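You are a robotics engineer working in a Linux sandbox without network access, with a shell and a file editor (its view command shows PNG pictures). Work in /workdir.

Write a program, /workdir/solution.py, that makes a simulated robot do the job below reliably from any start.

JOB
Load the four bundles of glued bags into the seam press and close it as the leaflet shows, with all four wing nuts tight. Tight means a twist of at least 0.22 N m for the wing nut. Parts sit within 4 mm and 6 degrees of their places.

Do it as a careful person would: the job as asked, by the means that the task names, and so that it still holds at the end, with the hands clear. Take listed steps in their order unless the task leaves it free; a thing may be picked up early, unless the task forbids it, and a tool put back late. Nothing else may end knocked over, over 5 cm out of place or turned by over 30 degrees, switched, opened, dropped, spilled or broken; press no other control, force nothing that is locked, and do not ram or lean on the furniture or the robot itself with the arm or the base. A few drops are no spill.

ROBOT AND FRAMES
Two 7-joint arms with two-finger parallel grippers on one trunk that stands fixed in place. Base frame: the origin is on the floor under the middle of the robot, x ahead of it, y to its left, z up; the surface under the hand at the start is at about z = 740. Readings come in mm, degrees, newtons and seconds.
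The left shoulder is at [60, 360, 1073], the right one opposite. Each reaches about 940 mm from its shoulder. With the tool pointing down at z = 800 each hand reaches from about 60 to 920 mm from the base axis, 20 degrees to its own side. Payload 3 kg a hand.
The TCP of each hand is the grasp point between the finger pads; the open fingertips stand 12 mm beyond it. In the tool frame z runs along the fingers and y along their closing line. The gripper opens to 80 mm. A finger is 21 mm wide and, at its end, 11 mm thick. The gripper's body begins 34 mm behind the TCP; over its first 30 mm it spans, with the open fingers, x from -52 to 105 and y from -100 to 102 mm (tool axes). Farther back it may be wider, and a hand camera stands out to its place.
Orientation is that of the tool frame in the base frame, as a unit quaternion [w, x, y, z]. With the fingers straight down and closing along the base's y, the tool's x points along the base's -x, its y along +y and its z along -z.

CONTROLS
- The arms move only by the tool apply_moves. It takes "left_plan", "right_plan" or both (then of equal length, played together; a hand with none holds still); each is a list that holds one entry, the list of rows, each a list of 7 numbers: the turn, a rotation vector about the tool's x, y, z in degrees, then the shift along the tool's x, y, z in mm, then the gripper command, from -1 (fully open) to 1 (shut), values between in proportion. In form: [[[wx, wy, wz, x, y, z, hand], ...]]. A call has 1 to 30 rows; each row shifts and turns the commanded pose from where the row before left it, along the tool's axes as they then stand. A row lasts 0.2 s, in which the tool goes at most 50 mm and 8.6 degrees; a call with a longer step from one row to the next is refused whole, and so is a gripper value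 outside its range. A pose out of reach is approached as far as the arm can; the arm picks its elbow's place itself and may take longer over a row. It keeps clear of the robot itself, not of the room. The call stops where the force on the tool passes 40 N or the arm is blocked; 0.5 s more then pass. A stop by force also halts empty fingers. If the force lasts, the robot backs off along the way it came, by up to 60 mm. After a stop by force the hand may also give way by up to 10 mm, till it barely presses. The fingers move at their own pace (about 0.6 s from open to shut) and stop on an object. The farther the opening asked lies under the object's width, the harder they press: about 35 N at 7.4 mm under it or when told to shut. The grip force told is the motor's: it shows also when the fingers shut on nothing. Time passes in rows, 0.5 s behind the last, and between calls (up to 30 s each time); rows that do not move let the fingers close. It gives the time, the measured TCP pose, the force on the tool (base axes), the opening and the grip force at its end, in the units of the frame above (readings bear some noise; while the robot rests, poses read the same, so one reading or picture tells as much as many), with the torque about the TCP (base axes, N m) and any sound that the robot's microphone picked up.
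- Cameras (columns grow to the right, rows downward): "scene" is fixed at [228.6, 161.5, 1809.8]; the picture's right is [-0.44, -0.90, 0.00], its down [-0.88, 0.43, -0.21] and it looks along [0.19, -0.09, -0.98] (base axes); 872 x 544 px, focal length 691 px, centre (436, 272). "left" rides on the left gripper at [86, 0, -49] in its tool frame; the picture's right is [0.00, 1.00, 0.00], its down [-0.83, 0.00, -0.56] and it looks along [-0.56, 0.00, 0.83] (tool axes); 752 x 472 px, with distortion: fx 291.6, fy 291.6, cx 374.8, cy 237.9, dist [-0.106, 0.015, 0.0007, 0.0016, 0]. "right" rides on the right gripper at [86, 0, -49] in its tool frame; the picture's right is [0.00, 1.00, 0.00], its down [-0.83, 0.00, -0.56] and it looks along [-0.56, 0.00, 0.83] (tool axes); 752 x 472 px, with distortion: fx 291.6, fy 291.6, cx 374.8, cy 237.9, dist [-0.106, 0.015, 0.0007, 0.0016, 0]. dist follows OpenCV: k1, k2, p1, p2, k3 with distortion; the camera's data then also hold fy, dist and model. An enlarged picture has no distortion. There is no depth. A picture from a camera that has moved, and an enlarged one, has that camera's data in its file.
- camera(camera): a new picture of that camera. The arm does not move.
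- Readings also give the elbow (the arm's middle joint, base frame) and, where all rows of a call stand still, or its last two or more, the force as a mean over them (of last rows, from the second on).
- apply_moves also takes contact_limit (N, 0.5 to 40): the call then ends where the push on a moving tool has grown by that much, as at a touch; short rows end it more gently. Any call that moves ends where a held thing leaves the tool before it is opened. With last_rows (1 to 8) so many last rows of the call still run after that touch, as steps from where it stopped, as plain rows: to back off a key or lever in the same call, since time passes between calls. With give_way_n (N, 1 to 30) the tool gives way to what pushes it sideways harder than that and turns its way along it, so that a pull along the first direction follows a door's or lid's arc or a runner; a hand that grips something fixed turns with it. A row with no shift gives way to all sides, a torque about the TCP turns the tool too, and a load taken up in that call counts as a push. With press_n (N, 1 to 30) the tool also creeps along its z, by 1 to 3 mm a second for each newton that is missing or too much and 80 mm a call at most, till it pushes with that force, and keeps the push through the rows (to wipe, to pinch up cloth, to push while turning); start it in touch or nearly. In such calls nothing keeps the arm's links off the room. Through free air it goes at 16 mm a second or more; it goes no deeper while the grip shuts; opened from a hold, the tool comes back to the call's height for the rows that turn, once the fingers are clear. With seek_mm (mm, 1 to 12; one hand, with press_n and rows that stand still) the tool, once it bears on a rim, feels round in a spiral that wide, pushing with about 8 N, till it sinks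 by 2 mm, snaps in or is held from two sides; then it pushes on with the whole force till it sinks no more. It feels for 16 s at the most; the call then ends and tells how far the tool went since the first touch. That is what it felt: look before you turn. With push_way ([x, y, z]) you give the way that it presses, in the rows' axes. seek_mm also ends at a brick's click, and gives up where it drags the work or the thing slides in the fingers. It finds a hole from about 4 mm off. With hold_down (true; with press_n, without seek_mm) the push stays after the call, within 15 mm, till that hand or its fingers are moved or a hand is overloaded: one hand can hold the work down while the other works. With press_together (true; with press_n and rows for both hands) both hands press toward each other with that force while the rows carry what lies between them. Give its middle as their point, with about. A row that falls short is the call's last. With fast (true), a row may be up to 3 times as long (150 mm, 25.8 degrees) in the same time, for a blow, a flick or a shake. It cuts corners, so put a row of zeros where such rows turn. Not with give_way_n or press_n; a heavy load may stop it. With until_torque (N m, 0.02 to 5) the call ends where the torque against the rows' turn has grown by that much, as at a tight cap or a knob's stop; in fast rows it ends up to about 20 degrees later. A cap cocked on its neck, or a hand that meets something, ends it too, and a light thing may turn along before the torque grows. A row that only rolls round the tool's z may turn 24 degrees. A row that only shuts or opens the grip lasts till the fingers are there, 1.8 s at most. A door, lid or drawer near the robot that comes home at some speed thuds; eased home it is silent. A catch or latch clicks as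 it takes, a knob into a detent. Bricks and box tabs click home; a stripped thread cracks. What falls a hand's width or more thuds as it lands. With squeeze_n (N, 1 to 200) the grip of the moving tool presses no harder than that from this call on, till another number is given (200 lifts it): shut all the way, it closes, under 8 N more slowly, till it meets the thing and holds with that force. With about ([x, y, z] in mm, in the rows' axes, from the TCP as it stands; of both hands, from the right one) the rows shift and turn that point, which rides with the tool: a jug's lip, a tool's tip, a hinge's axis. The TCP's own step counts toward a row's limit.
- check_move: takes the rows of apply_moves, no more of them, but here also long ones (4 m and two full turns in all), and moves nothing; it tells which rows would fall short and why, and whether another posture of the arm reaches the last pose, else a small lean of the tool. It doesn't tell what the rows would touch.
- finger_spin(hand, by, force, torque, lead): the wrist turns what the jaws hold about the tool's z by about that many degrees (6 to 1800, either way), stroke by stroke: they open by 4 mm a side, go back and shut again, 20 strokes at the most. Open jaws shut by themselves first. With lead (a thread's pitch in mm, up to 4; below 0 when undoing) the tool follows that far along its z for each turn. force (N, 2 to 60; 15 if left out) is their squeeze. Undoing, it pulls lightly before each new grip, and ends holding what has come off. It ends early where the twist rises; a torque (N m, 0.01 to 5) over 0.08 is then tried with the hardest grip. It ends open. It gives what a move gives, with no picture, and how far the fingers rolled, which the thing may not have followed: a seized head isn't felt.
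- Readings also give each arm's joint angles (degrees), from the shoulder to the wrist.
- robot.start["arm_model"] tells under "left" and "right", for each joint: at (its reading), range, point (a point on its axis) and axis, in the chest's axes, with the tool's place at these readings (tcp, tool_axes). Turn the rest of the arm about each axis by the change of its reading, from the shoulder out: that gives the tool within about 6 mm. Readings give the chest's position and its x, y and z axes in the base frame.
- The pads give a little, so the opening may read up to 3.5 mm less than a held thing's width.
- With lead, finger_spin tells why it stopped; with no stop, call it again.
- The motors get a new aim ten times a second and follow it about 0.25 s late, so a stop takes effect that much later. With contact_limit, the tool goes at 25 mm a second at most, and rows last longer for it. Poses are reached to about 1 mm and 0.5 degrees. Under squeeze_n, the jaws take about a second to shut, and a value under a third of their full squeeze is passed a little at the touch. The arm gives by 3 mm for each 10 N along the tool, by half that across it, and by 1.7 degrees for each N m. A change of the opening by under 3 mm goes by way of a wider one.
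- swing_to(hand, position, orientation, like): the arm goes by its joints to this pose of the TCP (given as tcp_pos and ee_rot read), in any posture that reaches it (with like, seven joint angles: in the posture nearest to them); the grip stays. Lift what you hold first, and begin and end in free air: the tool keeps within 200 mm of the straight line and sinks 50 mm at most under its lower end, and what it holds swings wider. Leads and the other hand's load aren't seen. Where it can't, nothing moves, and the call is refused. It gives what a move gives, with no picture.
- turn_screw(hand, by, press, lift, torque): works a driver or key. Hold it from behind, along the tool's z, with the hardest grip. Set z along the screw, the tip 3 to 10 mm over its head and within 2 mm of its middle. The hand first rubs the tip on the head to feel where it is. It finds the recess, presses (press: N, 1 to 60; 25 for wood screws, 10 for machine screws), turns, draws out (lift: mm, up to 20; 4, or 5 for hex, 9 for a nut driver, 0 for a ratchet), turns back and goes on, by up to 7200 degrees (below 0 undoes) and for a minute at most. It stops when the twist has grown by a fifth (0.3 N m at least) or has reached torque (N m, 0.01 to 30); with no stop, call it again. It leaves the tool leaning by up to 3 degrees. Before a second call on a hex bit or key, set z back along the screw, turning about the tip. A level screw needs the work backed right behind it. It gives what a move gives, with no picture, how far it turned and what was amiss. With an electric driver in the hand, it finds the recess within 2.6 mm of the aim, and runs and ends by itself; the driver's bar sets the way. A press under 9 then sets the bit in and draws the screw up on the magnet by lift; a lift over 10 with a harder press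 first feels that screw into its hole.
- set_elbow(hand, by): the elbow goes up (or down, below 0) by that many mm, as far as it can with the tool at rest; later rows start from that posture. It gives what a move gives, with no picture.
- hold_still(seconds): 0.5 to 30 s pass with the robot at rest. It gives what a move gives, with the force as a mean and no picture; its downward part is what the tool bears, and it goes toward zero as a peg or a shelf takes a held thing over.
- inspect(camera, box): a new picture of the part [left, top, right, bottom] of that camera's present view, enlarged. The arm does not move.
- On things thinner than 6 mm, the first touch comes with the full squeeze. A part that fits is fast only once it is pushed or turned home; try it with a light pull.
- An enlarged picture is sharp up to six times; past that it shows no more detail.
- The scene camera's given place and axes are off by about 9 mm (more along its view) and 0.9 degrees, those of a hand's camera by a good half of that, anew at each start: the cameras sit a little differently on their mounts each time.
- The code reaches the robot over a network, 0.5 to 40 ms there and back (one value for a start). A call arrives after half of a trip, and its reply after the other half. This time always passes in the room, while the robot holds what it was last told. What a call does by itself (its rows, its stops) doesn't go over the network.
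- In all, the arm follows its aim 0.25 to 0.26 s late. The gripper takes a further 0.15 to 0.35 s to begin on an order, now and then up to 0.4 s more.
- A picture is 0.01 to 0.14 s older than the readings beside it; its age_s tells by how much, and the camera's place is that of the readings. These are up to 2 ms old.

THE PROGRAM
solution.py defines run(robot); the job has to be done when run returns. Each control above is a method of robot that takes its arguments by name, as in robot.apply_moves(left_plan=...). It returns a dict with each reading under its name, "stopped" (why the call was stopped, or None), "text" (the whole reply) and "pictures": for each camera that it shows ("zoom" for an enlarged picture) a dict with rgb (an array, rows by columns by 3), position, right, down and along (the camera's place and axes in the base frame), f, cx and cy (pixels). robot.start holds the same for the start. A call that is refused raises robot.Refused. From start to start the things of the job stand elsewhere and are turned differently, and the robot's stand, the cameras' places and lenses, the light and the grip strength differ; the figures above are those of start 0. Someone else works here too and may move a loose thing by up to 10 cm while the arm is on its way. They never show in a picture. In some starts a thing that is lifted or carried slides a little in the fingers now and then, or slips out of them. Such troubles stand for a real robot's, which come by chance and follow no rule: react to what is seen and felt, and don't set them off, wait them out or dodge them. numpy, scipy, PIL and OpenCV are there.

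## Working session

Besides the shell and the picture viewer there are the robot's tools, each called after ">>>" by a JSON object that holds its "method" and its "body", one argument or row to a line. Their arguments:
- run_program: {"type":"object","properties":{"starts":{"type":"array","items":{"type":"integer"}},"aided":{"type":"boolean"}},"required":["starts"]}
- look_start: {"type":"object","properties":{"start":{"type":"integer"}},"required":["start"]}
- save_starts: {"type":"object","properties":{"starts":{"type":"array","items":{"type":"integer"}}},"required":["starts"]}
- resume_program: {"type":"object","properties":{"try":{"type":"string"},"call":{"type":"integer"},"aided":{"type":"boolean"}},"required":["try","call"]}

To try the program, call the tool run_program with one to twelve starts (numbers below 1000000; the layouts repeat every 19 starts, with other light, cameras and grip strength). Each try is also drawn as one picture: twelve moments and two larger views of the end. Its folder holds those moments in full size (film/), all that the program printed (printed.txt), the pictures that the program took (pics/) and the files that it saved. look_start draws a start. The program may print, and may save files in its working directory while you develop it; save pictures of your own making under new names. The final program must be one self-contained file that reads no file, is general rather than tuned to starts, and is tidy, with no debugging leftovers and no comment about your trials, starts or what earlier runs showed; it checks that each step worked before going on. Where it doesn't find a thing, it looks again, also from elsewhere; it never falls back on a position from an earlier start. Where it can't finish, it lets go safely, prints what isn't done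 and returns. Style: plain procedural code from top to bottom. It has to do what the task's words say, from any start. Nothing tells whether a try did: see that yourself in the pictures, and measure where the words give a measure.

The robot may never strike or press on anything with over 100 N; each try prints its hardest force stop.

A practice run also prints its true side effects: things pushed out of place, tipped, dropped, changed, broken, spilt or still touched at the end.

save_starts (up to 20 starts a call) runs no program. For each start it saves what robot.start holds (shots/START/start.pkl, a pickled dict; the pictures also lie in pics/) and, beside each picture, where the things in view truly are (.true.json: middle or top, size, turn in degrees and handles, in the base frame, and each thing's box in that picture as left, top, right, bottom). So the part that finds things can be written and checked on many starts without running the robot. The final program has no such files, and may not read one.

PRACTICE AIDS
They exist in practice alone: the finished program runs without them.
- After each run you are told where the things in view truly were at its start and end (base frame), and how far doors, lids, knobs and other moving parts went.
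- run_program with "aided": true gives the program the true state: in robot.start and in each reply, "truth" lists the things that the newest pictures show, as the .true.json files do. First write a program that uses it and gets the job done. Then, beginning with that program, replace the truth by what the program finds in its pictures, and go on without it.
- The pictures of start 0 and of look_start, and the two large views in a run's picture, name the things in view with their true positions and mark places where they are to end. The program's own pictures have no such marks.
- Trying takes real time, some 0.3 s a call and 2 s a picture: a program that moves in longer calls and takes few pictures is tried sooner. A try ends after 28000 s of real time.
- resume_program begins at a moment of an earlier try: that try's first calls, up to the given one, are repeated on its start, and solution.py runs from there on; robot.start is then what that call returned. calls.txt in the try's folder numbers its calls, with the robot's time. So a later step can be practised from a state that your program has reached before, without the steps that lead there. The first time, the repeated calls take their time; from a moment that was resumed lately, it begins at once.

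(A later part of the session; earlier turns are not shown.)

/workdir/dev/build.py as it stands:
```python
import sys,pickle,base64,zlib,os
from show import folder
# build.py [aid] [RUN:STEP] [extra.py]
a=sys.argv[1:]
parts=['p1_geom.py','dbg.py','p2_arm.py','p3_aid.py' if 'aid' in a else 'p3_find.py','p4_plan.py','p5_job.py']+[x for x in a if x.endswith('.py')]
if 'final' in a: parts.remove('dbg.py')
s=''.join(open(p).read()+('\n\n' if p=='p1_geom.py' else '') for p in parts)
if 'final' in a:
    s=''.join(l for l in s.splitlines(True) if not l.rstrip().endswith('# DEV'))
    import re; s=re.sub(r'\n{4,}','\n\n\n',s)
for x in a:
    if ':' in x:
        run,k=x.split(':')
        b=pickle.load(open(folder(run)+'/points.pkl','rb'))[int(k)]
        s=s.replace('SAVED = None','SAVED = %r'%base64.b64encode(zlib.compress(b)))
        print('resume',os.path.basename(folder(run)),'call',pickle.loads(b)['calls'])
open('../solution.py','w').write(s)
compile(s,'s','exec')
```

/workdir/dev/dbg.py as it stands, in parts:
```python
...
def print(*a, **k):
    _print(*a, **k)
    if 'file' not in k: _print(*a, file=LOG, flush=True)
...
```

```bash
cd /workdir/dev; cat p4_plan.py
```

```text
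# ---------------------------------------------------------------- choosing grips

# For each part: (width between the fingers, heights of the fingertips, shifts along the part, turns of the hand).
GRIPS = {
    'bundle': [(55, (12,), (8, 20, 38, 50, 64), (0, 180))],
    'middle board': [(16, (7.5,), (0, -15, 15, -30, 30, -45, 45), (0, 180))],
    'top board': [(16, (14.5,), (0, -15, 15, -30, 30, -45, 45), (0, 180))],
    'clamp bar': [(24, (2.5, 5, 7.5), (-24, 24, -33, 33, -12, 12, 0, -45, 45, -60, 60), (0, 180))],
    'bar on edge': [(12, (13,), (0, -24, 24, -45, 45), (0, 180))],
    'washer': [(22, (2, 4.5), (0,), range(0, 360, 15))],
    'wing nut': [(42, (9,), (0,), (90, 270)), (16.6, (2, 5), (0,), (0, 180, 20, 200, -20, 160))],
}
# A toppled part is pinched across its width or, failing that, along its axis, that far up the axis.
TOPPLED_GRIPS = {'washer': [(22, (4,), (0,), (90, 270)), (9.5, (6,), (0,), (0, 180))],
                 'wing nut': [(42, (1,), (0,), (90, 270)), (20.5, (1,), (0,), (0, 180))]}
# In a tight corner, a small part is gripped off its middle and at any turn, however it then sits in the fingers.
# The fingertips are set on top of a bundle or a bar to drag it, and beside a bar that is on edge to tip it over.
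ROUGH_GRIPS = {'washer': [(22, (2,), (0, -4, -8, -12), range(0, 360, 5))],
               'wing nut': [(42, (2,), (0, -4, -8, -12), range(0, 360, 5))],
               'bundle': [(0, (20,), (0,), range(0, 360, 15))],
               'clamp bar': [(0, (14,), (0,), range(0, 360, 15))],
               'bar on edge': [(0, (19,), (24, -24), (90, 270))]}
PINCH = {'washer': 4.5, 'wing nut': 12}
# The leans from which it sinks onto its foot, or onto its side, when it is let go.
ONTO_FOOT, ONTO_SIDE = 32, 87
TILTS = (0, -12, 12, -24, 24, 36, 45)
ROOM = 3


def toppled(part):
    return part['name'] in SMALL and part['pose'][2, 2] < .5


def footing(part):
    """The frame in which a part's grips are given: its own or, if it is toppled, a level one on the ground under it."""
    T = part['pose']
    if not toppled(part):
        return T
    x, y, _ = put(T, [0, 0, PINCH[part['name']]])
    return flat((x, y, put(T, surface(part['name']))[:, 2].min()), np.degrees(np.arctan2(T[1, 0], T[0, 0])))


def grip_pose(way):
    return footing(way['part']) @ way['rel']


def grips(part, tilts, rough):
    """All ways to hold a part: the tool's pose in the part's footing, the width, and how awkward it is."""
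    kinds = ROUGH_GRIPS if rough else TOPPLED_GRIPS if toppled(part) else GRIPS
    for kind, (width, tips, shifts, turns) in enumerate(kinds.get(part['name'], [])):
        for tip, along, spin, tilt in product(tips, shifts, turns, tilts):
            height = tip + 10.5 * np.sin(np.radians(abs(tilt))) + TIP * np.cos(np.radians(tilt))
            yield (flat((0, 0, 0), spin) @ tool_at((-along, 0, height), 0, tilt), width,
                   1.5 * kind + .7 * (tip - tips[0]) + .3 * shifts.index(along) + .12 * abs(tilt))


def room(G, width, points=np.empty((0, 3))):
    """The least gap between the hand, on its way down to the pose G, and the table or these points."""
    x, y, z = put(inv(G), points).T
    outside = np.abs(y) - width / 2
    gaps = [np.maximum.reduce([np.abs(x) - 10.5, outside - 12.5, -outside, z - TIP + 8 * (z > TIP)]),
            np.maximum.reduce([np.abs(x) - 15, outside - 24, -outside, z + 6.5])]
    for _, lo, hi in HAND:
        gaps.append(np.maximum.reduce([lo[0] - x, x - hi[0], np.abs(y) - hi[1], z - hi[2] + 4]) - 3)
        gaps.append(put(G, list(product((lo[0], hi[0]), (lo[1], hi[1]), (hi[2],))))[:, 2] - TABLE)
    return np.concatenate(gaps).min()


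def cramped(hand, G):
    """Whether, on the way down to G, the hand comes near the other arm's base or the wrist comes near the press."""
    outermost = put(G, [(0, -104, -70), (0, 104, -70), (0, 0, -330)])
    to_base = np.linalg.norm(outermost[:, :2] - (60, -360 * SIDE[hand]), axis=1)
    flange = put(G, (0, 0, -207))
    across = np.cross(G[:3, 2], ((60, 360 * SIDE[hand], 1473) - flange))
    across /= np.linalg.norm(across)
    joint = put(inv(bed()['pose']), flange + 88 * np.cross(across, G[:3, 2]) + np.outer((-70, 0, 70), across))
    to_press = np.linalg.norm(np.maximum(np.abs(joint) - (105, 60, 120), 0), axis=1)
    return (to_base < (125, 125, 195)).any() or to_press.min() < 70


def strain(hand, G):
    """How near the arm comes to its limits on the way down to G; infinite where it can't go."""
    r = radius(hand, G[:3, 3] - 207 * G[:3, 2])
    outward = r - radius(hand, G[:3, 3])
    if not 308 + 1.1 * max(0, -outward) < r < 778 - .4 * max(0, outward) \
            or not -122 < SIDE[hand] * wrist(hand, G) < 145 or lean_of(G) > 50 or G[2, 2] > 0 or cramped(hand, G):
        return np.inf
    return (max(0, 350 - r) + max(0, r - 720)) / 25 + (wrist(hand, G) / 110) ** 4


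def failures(G):
    """How often a grip like this one has gone wrong."""
    return sum((np.abs(untwist(inv(G) @ old)) < (10, 10, 4, 14, 14, 40)).all() for old in state['failed'])


def ways_to_pick(part, things, tilts=(0,), rough=False):
    """The grips with which a hand can get at a part, the best first."""
    points, ways = obstacles(things, part['pose'], part), []
    for rel, width, awkward in grips(part, tilts, rough):
        G = footing(part) @ rel
        hands = [hand for hand in SIDE if strain(hand, G) < np.inf]
        gap = room(G, width, points) if hands else 0
        if gap >= ROOM:
            awkward += 4 * failures(G) + .15 * max(0, 10 - gap) ** 2
            ways += [dict(part=part, hand=hand, rel=rel, held=inv(G) @ part['pose'], width=width, rough=rough,
                          opening=width + min(gap, 10), cost=awkward + strain(hand, G)) for hand in hands]
    return sorted(ways, key=lambda way: way['cost'])


def way_to_put(way, place, points, least):
    """The way of picking, completed by the best turn of the part at a place; None if there is none."""
    spins = range(0, 360, 15) if way['part']['name'] in ('washer', 'wing nut') else (0, 180)
    start, options = way['part']['pose'] @ way['rel'], []
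    for spin in spins:
        G = place @ flat((0, 0, 0), spin) @ way['rel']
        swivel = abs(tool_yaw(way['hand'], G) - tool_yaw(way['hand'], start))
        options.append((strain(way['hand'], G) + swivel / 120, spin, G))
    for cost, spin, G in sorted(options, key=lambda option: option[0]):
        if cost < np.inf and room(G, way['width'] + 4, points) >= least:
            return dict(way, spin=flat((0, 0, 0), spin), cost=way['cost'] + cost)


def way_to_load(part, place, things):
    """The best way to take a part straight to its place in the press; None if there is none."""
    points = obstacles([thing for thing in things if thing['loaded']], place, within=170)
    best = None
    for way in [] if toppled(part) else ways_to_pick(part, things):
        if best and way['cost'] >= best['cost']:
            break
        way = way_to_put(way, place, points, .5)
        if way and (not best or way['cost'] < best['cost']):
            best = way
    return best


def laid(part, lean):
    """The pose of a part on the table, over the origin: flat or, if it is toppled, turned back to that lean at most."""
    if not toppled(part):
        return frame((0, 0, TABLE))
    T = inv(footing(part)) @ part['pose']
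    T = frame(R=turn('x', min(0, lean - np.degrees(np.arctan2(-T[1, 2], T[2, 2]))))) @ T
    return up(T, TABLE - put(T, surface(part['name']))[:, 2].min())


def settable(ways, lean=180):
    """Those ways to hold a part with which it can be set down on the table, each with the part's pose at rest."""
    ways = [dict(way, rest=laid(way['part'], lean)) for way in ways]
    ends = [way['rest'] @ inv(way['held']) for way in ways]
    return [way for way, G in zip(ways, ends) if room(G, way['width']) >= 6 and lean_of(G) < 50]


def ways_to_right(part, things):
    """The ways to turn a toppled part back onto its foot or, from farther over, onto its side."""
    return settable(ways_to_pick(part, things, (-12,)), ONTO_SIDE if part['pose'][2, 2] < -.25 else ONTO_FOOT)


def inside_by(point):
    """How far a point lies within the part of the table where the things stood at first."""
    return cv2.pointPolygonTest(state['table'], (float(point[0]), float(point[1])), True)


def among_things(point):
    """Whether a point lies so far within it that no wall or furniture is near."""
    return inside_by(point) > 45


def way_to_shift(ways, things, works):
    """One of these ways, completed by a free spot that works for what comes next, a roomy one if there is any."""
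    if not ways:
        return None
    part, rest = ways[0]['part'], ways[0]['rest']
    ways = [way for way in ways if way['cost'] < ways[0]['cost'] + 5][:40]
    others = [thing for thing in things if thing is not part]
    crowd, body = cKDTree(obstacles(others, rest, None, np.inf)[:, :2]), surface(part['name'])[::3]
    spots = [(apart(frame((x, y, 0)), part['pose']) + .4 * abs(spin), x, y, spin)
             for x in range(240, 700, 20) for y in range(-500, 500, 20) if among_things((x, y))
             for spin in (range(-135, 181, 45) if toppled(part) else (0, -45, 45, 90))]
    for (least, most), (_, x, y, spin) in product(((28, np.inf), (15, 28)), sorted(spots)):
        pose = flat((x, y, 0), yaw_of(footing(part)) + spin) @ rest
        if not least <= crowd.query(put(pose, body)[:, :2], distance_upper_bound=28)[0].min() <= most:
            continue
        points = obstacles(others, pose, within=330)
        for way in ways:
            G = pose @ inv(way['held'])
            reachable = strain(way['hand'], G) < 3 and among_things(pose[:3, 3] - 150 * G[:3, 2])
            if reachable and room(G, way['width'] + 6, points) >= 6:
                if works(dict(part, pose=pose), others):
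                    return dict(way, goal=G)
                break


def within_reach(name, things):
    """How many loose parts of a kind a hand can get at."""
    loose = [part for part in things if part['name'] == name and not part['loaded']]
    return sum(bool(ways_to_pick(part, things, (0, 24))) for part in loose)


def way_to_slide(part, things):
    """How the fingertips can tip over a bar that is on edge, or drag a part so that one more of its kind is free."""
    name, pose, others = part['name'], part['pose'], [thing for thing in things if thing is not part]
    on_edge, points, shares = name == 'bar on edge', obstacles(others, pose, within=400), np.linspace(0, 1, 11)
    ways, slides = ways_to_pick(part, things, (0,) if on_edge else TILTS, rough=True), []
    near, half, free = put(inv(pose), points)[:, :2], surface(name).max(0)[:2], within_reach(name, things)
    for length, heading in product((32,), (90, 270)) if on_edge else product((35, 65, 100, 140), range(0, 360, 30)):
        step = length * turn('z', heading)[:, 0]
        moved, end = dict(part, name=KIND[name], pose=pose @ frame(step)), put(pose, step)
        if any((np.abs(near - t * step[:2]) < half - 1).all(1).any() for t in shares[1:]):
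            continue
        outward = inside_by(end) < min(0, inside_by(pose[:3, 3]) - 10)
        if not on_edge and (outward or within_reach(name, others + [moved]) <= free):
            continue
        stroke = end - pose[:3, 3] + (0, 0, 5 * on_edge)
        for way in [way for way in ways if way['rel'][:2, 3] @ step[:2] <= 0][:30]:
            path = [shifted(grip_pose(way), t * stroke) for t in shares]
            if all(strain(way['hand'], G) < np.inf and room(G, 10, points) >= ROOM for G in path):
                cost = way['cost'] + length / 30 + 3 * (not among_things(end))
                slides.append(dict(way, stroke=stroke, moved=moved, cost=cost))
                break
    return min(slides, key=lambda way: way['cost'], default=None)


def way_to_better(part, things, works):
    """The next move toward getting a part onto its foot at a spot that works; None if there is none."""
    ways = ways_to_pick(part, things, TILTS)
    if part['name'] == 'bar on edge':
        return way_to_slide(part, things) or way_to_shift(settable(ways), things, way_to_slide)
    if not ways and part['name'] in SMALL:
        ways = ways_to_pick(part, things, TILTS, rough=True)
    elif not ways and on_table(part['pose']):
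        return way_to_slide(part, things)
    if not toppled(part):
        return way_to_shift(settable(ways), things, works)
    if ways_to_right(part, things):
        return way_to_shift(ways_to_right(part, things), things, lambda *_: True)
    return way_to_shift(settable(ways_to_pick(part, things) or ways), things, ways_to_right)
```

```bash
cd /workdir/dev; grep -n "def park" -A32 p3_find.py; grep -n "def rise" -A14 p3_find.py; d=$(ls -d ../runs/057_start104*); sed -n 185,202p $d/calls.txt | cut -c1-330
```

```text
278:def park(hand, work=(0, 0)):
279-    """Take a hand aside, clear of where the other one is to work, to where its camera watches the press."""
280-    p = np.array([690 if work[0] < 480 and work[1] * SIDE[hand] > 130 else 560, 340 * SIDE[hand], 1230])
281-    x, y, _ = (bed()['pose'][:3, 3] if state['things'] else [0, 0, 0]) - p
282-    if np.linalg.norm(tool(hand)[:3, 3] - p) > 20:
283-        rise(hand)
284-        swing(hand, tool_at(p, np.degrees(np.arctan2(y, x))))
285-
286-
287-def overview(hand, *point):
288-    """A wide picture of the table from a point above it; the table's colour is taken from it."""
289-    if apart(tool(OTHER[hand]), frame(point)) < 420 or tool(OTHER[hand])[2, 3] < 1150:
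290-        park(OTHER[hand])
291-    rise(hand)
292-    swing(hand, tool_at(point, 0, 20))
293-    pic = look(hand)
294-    state['table colour'] = colour(pic, grid(np.array([[260, -400], [760, 500]]), TABLE, 10).reshape(-1, 3))
295-    return pic
296-
297-
298-def is_board(thing):
299-    return thing['loaded'] and thing['name'] in BOARDS
300-
301-
302-def top_board():
303-    """The uppermost board that is in the press so far."""
304-    return max(filter(is_board, state['things']), key=lambda thing: thing['pose'][2, 3])
305-
306-
307-def fit_press(pic, sigma, more=()):
308-    """The bed's pose in a picture, from the bed and the boards, bars and washers on it taken as one body.
309-
310-    The middle board has some play on the studs, so it is left out as long as they stand free above it.
273:def rise(hand, z=TABLE + 210):
274-    if tool(hand)[2, 3] < z - 10:
275-        go(hand, up(tool(hand), z - tool(hand)[2, 3]))
276-
277-
278-def park(hand, work=(0, 0)):
279-    """Take a hand aside, clear of where the other one is to work, to where its camera watches the press."""
280-    p = np.array([690 if work[0] < 480 and work[1] * SIDE[hand] > 130 else 560, 340 * SIDE[hand], 1230])
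281-    x, y, _ = (bed()['pose'][:3, 3] if state['things'] else [0, 0, 0]) - p
282-    if np.linalg.norm(tool(hand)[:3, 3] - p) > 20:
283-        rise(hand)
284-        swing(hand, tool_at(p, np.degrees(np.arctan2(y, x))))
285-
286-
287-def overview(hand, *point):
185 296.0 s apply_moves
186 298.1 s apply_moves
187 299.9 s apply_moves
188 299.9 s camera
189 302.6 s apply_moves
190 305.5 s swing_to
191 306.6 s hold_still
192 312.9 s apply_moves
193 313.9 s hold_still
194 315.9 s apply_moves
195 315.9 s camera
196 321.0 s apply_moves
197 321.0 s camera
198 324.4 s apply_moves
199 326.2 s apply_moves
200 327.9 s apply_moves
201 329.6 s apply_moves
202 331.3 s apply_moves
```

```bash
cd /workdir/runs; grep -l "near the other arm" */log.txt | tr '\n' ' '; echo; grep -c "swing refused" 05[17]*/log.txt | grep -v ":0"; grep -h "swing refused" 0[45]*/log.txt | cut -c1-120 | tail -30; ls 057_start104*
```

```text
041_start50/log.txt 043_start66/log.txt 043_start74/log.txt 047_start61/log.txt 057_start104/log.txt 
051_start100/log.txt:2
051_start93/log.txt:2
051_start99/log.txt:1
057_start104/log.txt:3
057_start112/log.txt:2
[340 551s]     ! swing refused left [ 560.5  258.4 1229.8] [ 258.86 -311.65  963.51]
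[377 602s]     ! swing refused left [ 470.1   89.4 1179. ] [ 258.25 -311.97  964.37]
[412 649s]     ! swing refused left [ 469.2   90.1 1180.5] [ 260.53 -311.79  963.03]
[453 702s]     ! swing refused left [ 469.2   89.4 1179.9] [ 259.74 -314.65  965.38]
[479 740s]     ! swing refused left [ 559.6  260.7 1230.5] [ 258.6  -313.14  963.9 ]
[503 778s]     ! swing refused left [ 559.5  260.3 1230.2] [ 256.5  -312.16  963.22]
[290 461s]     ! swing refused left [ 560.3  339.6 1229.9] [ 285.94 -310.46  964.37]
[306 497s]     ! swing refused left [ 296.9 -321.3  951.6] [ 298.78 -328.7   964.  ]
[192 304s]     ! swing refused left [ 560.   340.2 1231. ] [ 274.24 -197.6   939.02]
[193 303s]     ! swing refused left [ 560.2  339.2 1230.6] [ 288.   -326.88  963.13]
[225 359s]     ! swing refused left [ 559.   259.6 1229.7] [ 292.94 -339.79  963.72]
[244 387s]     ! swing refused left [ 559.6  259.7 1230. ] [ 298.51 -357.75  963.98]
[124 184s]     ! swing refused left [ 560.1  339.6 1230.3] [ 279.2  -213.11  954.12]
[214 349s]     ! swing refused left [ 559.5  339.6 1229.8] [ 260.03 -283.9   964.43]
[245 402s]     ! swing refused left [ 559.6  339.4 1229.2] [ 308.59 -319.8   964.5 ]
[294 472s]     ! swing refused left [ 559.4  259.6 1229.6] [ 307.81 -334.56  964.34]
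[666 1253s]     ! swing refused left [267.1 -49.4 951.3] [559.66 -65.32 922.72]
[235 410s]     ! swing refused left [ 560.4  340.5 1230.6] [ 307.33 -319.6   963.45]
[216 351s]     ! swing refused left [ 559.7  340.6 1230.1] [ 286.53 -334.38  963.32]
[190 301s]     ! swing refused left [ 560.2  341.1 1230.9] [ 289.25 -327.43  963.52]
[210 331s]     ! swing refused left [ 559.8  340.7 1229.9] [ 286.23 -320.99  964.05]
[226 366s]     ! swing refused left [ 303.4 -317.7  950.7] [ 300.01 -332.17  964.  ]
[135 199s]     ! swing refused left [481.6  -1.5 949.5] [ 279.53 -212.38  953.93]
[174 276s]     ! swing refused left [262.6  37.3 949.8] [ 258.   -281.25  963.75]
[234 388s]     ! swing refused left [ 560.1  340.8 1230.1] [ 308.68 -319.17  964.1 ]
[191 307s]     ! swing refused left [ 559.3  339.8 1229.5] [ 288.78 -327.11  963.28]
[235 376s]     ! swing refused left [ 559.2  259.6 1229.3] [ 296.52 -338.06  963.08]
[266 415s]     ! swing refused left [ 558.9  259.8 1231.1] [ 302.02 -354.07  964.01]
[168 248s]     ! swing refused left [478.2  -0.4 950.6] [ 280.52 -214.54  954.4 ]
[207 326s]     ! swing refused left [261.7  37.6 951.1] [ 260.45 -282.89  965.64]
calls.txt
film
film.png
log.txt
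pics
pics.pkl
points.pkl
printed.txt
solution.py
state.pkl
```

```bash
cd /workdir/runs; ls 057_start104/film 057_start104/pics | head -40; python -c "
from PIL import Image
print(Image.open('057_start104/film.png').size)"
```

```text
057_start104/film:
00_0s.png
01_54s.png
02_110s.png
03_164s.png
04_266s.png
05_414s.png
06_632s.png
07_828s.png
08_1023s.png
09_1195s.png
10_1471s.png
11_1785s.png

057_start104/pics:
000_left.json
000_left.png
000_right.json
000_right.png
000_scene.json
000_scene.png
006_left.json
006_left.png
007_zoom.json
007_zoom.png
011_zoom.json
011_zoom.png
014_zoom.json
014_zoom.png
018_zoom.json
018_zoom.png
021_zoom.json
021_zoom.png
025_zoom.json
025_zoom.png
032_zoom.json
032_zoom.png
035_zoom.json
035_zoom.png
039_zoom.json
(1280, 1000)
```

View /workdir/runs/057_start104/film.png

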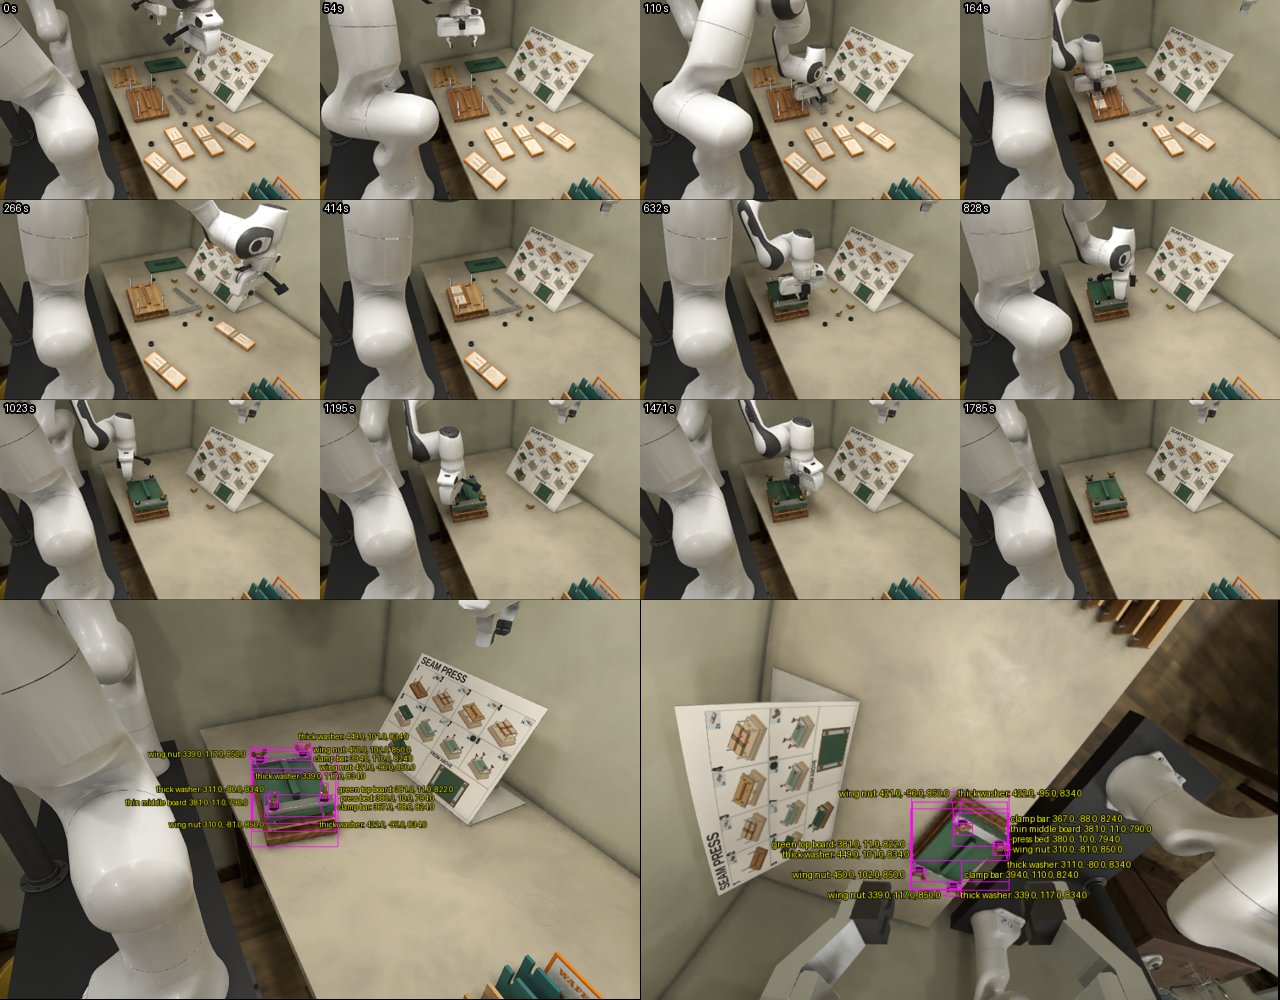

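```bash
cd /workdir/dev; export OMP_NUM_THREADS=1; python build.py final; python lint.py; wc -l ../solution.py; grep -n -i "DEV\|log(\|pickle\|open(\|truth\|start [0-9]\|trial" ../solution.py | head; python -c "
import ast;ast.parse(open('/workdir/solution.py').read());print('ok')"; mkdir -p old/final1; cp p*.py ../solution.py old/final1/; sed -n 1,60p ../solution.py
```

```text
unused top {'run'}
no doc: ['run']
1855 ../solution.py
272:        pic['soft'] = cv2.GaussianBlur(np.log(pic['rgb'].astype(np.float32) + 40), (0, 0), .8)
571:    return np.log(rgb + 10.) @ np.array([[0, 1, 0], [1, -1, 1], [0, 0, -1]])
ok
"""Load the seam press: bundles, boards, clamp bars, washers and wing nuts, in the leaflet's order.

The parts are found by fitting their outlines to the hand cameras' pictures. Each is picked, brought
over its place under the eye of a camera, lowered by feel and then looked at. The wing nuts are
tightened crosswise till each holds against the twist. After a setback the hand is emptied and
everything is looked at anew.

Lengths are in mm and angles in degrees. A pose is a 4 x 4 matrix. A part's frame has its origin in
the middle of its underside, x along its length and z up.

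A thing is a dict: its name and pose, whether it is loaded (in the press) and whether it is lost.
A way is a dict that tells how a part is handled: the part, the hand, the tool's pose relative to the
part (rel), the part's pose in the tool (held), and the width between the fingers.
"""
from functools import cache
from itertools import product

import cv2
import numpy as np
from scipy.optimize import least_squares
from scipy.spatial import ConvexHull, cKDTree
from scipy.spatial.transform import Rotation

# ---------------------------------------------------------------- poses


def frame(p=(0, 0, 0), R=np.eye(3)):
    T = np.eye(4)
    T[:3, :3], T[:3, 3] = R, p
    return T


def turn(axis, degrees):
    return Rotation.from_euler(axis, degrees, degrees=True).as_matrix()


def flat(p, yaw):
    return frame(p, turn('z', yaw))


def inv(T):
    return frame(-T[:3, :3].T @ T[:3, 3], T[:3, :3].T)


def put(T, points):
    return np.asarray(points, float) @ T[:3, :3].T + T[:3, 3]


def twist(d):
    """Pose from a shift and a rotation vector in degrees."""
    return frame(d[:3], Rotation.from_rotvec(d[3:], degrees=True).as_matrix())


def untwist(T):
    return np.r_[T[:3, 3], Rotation.from_matrix(T[:3, :3]).as_rotvec(degrees=True)]


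def shifted(T, d):
    return frame(T[:3, 3] + d, T[:3, :3])
```

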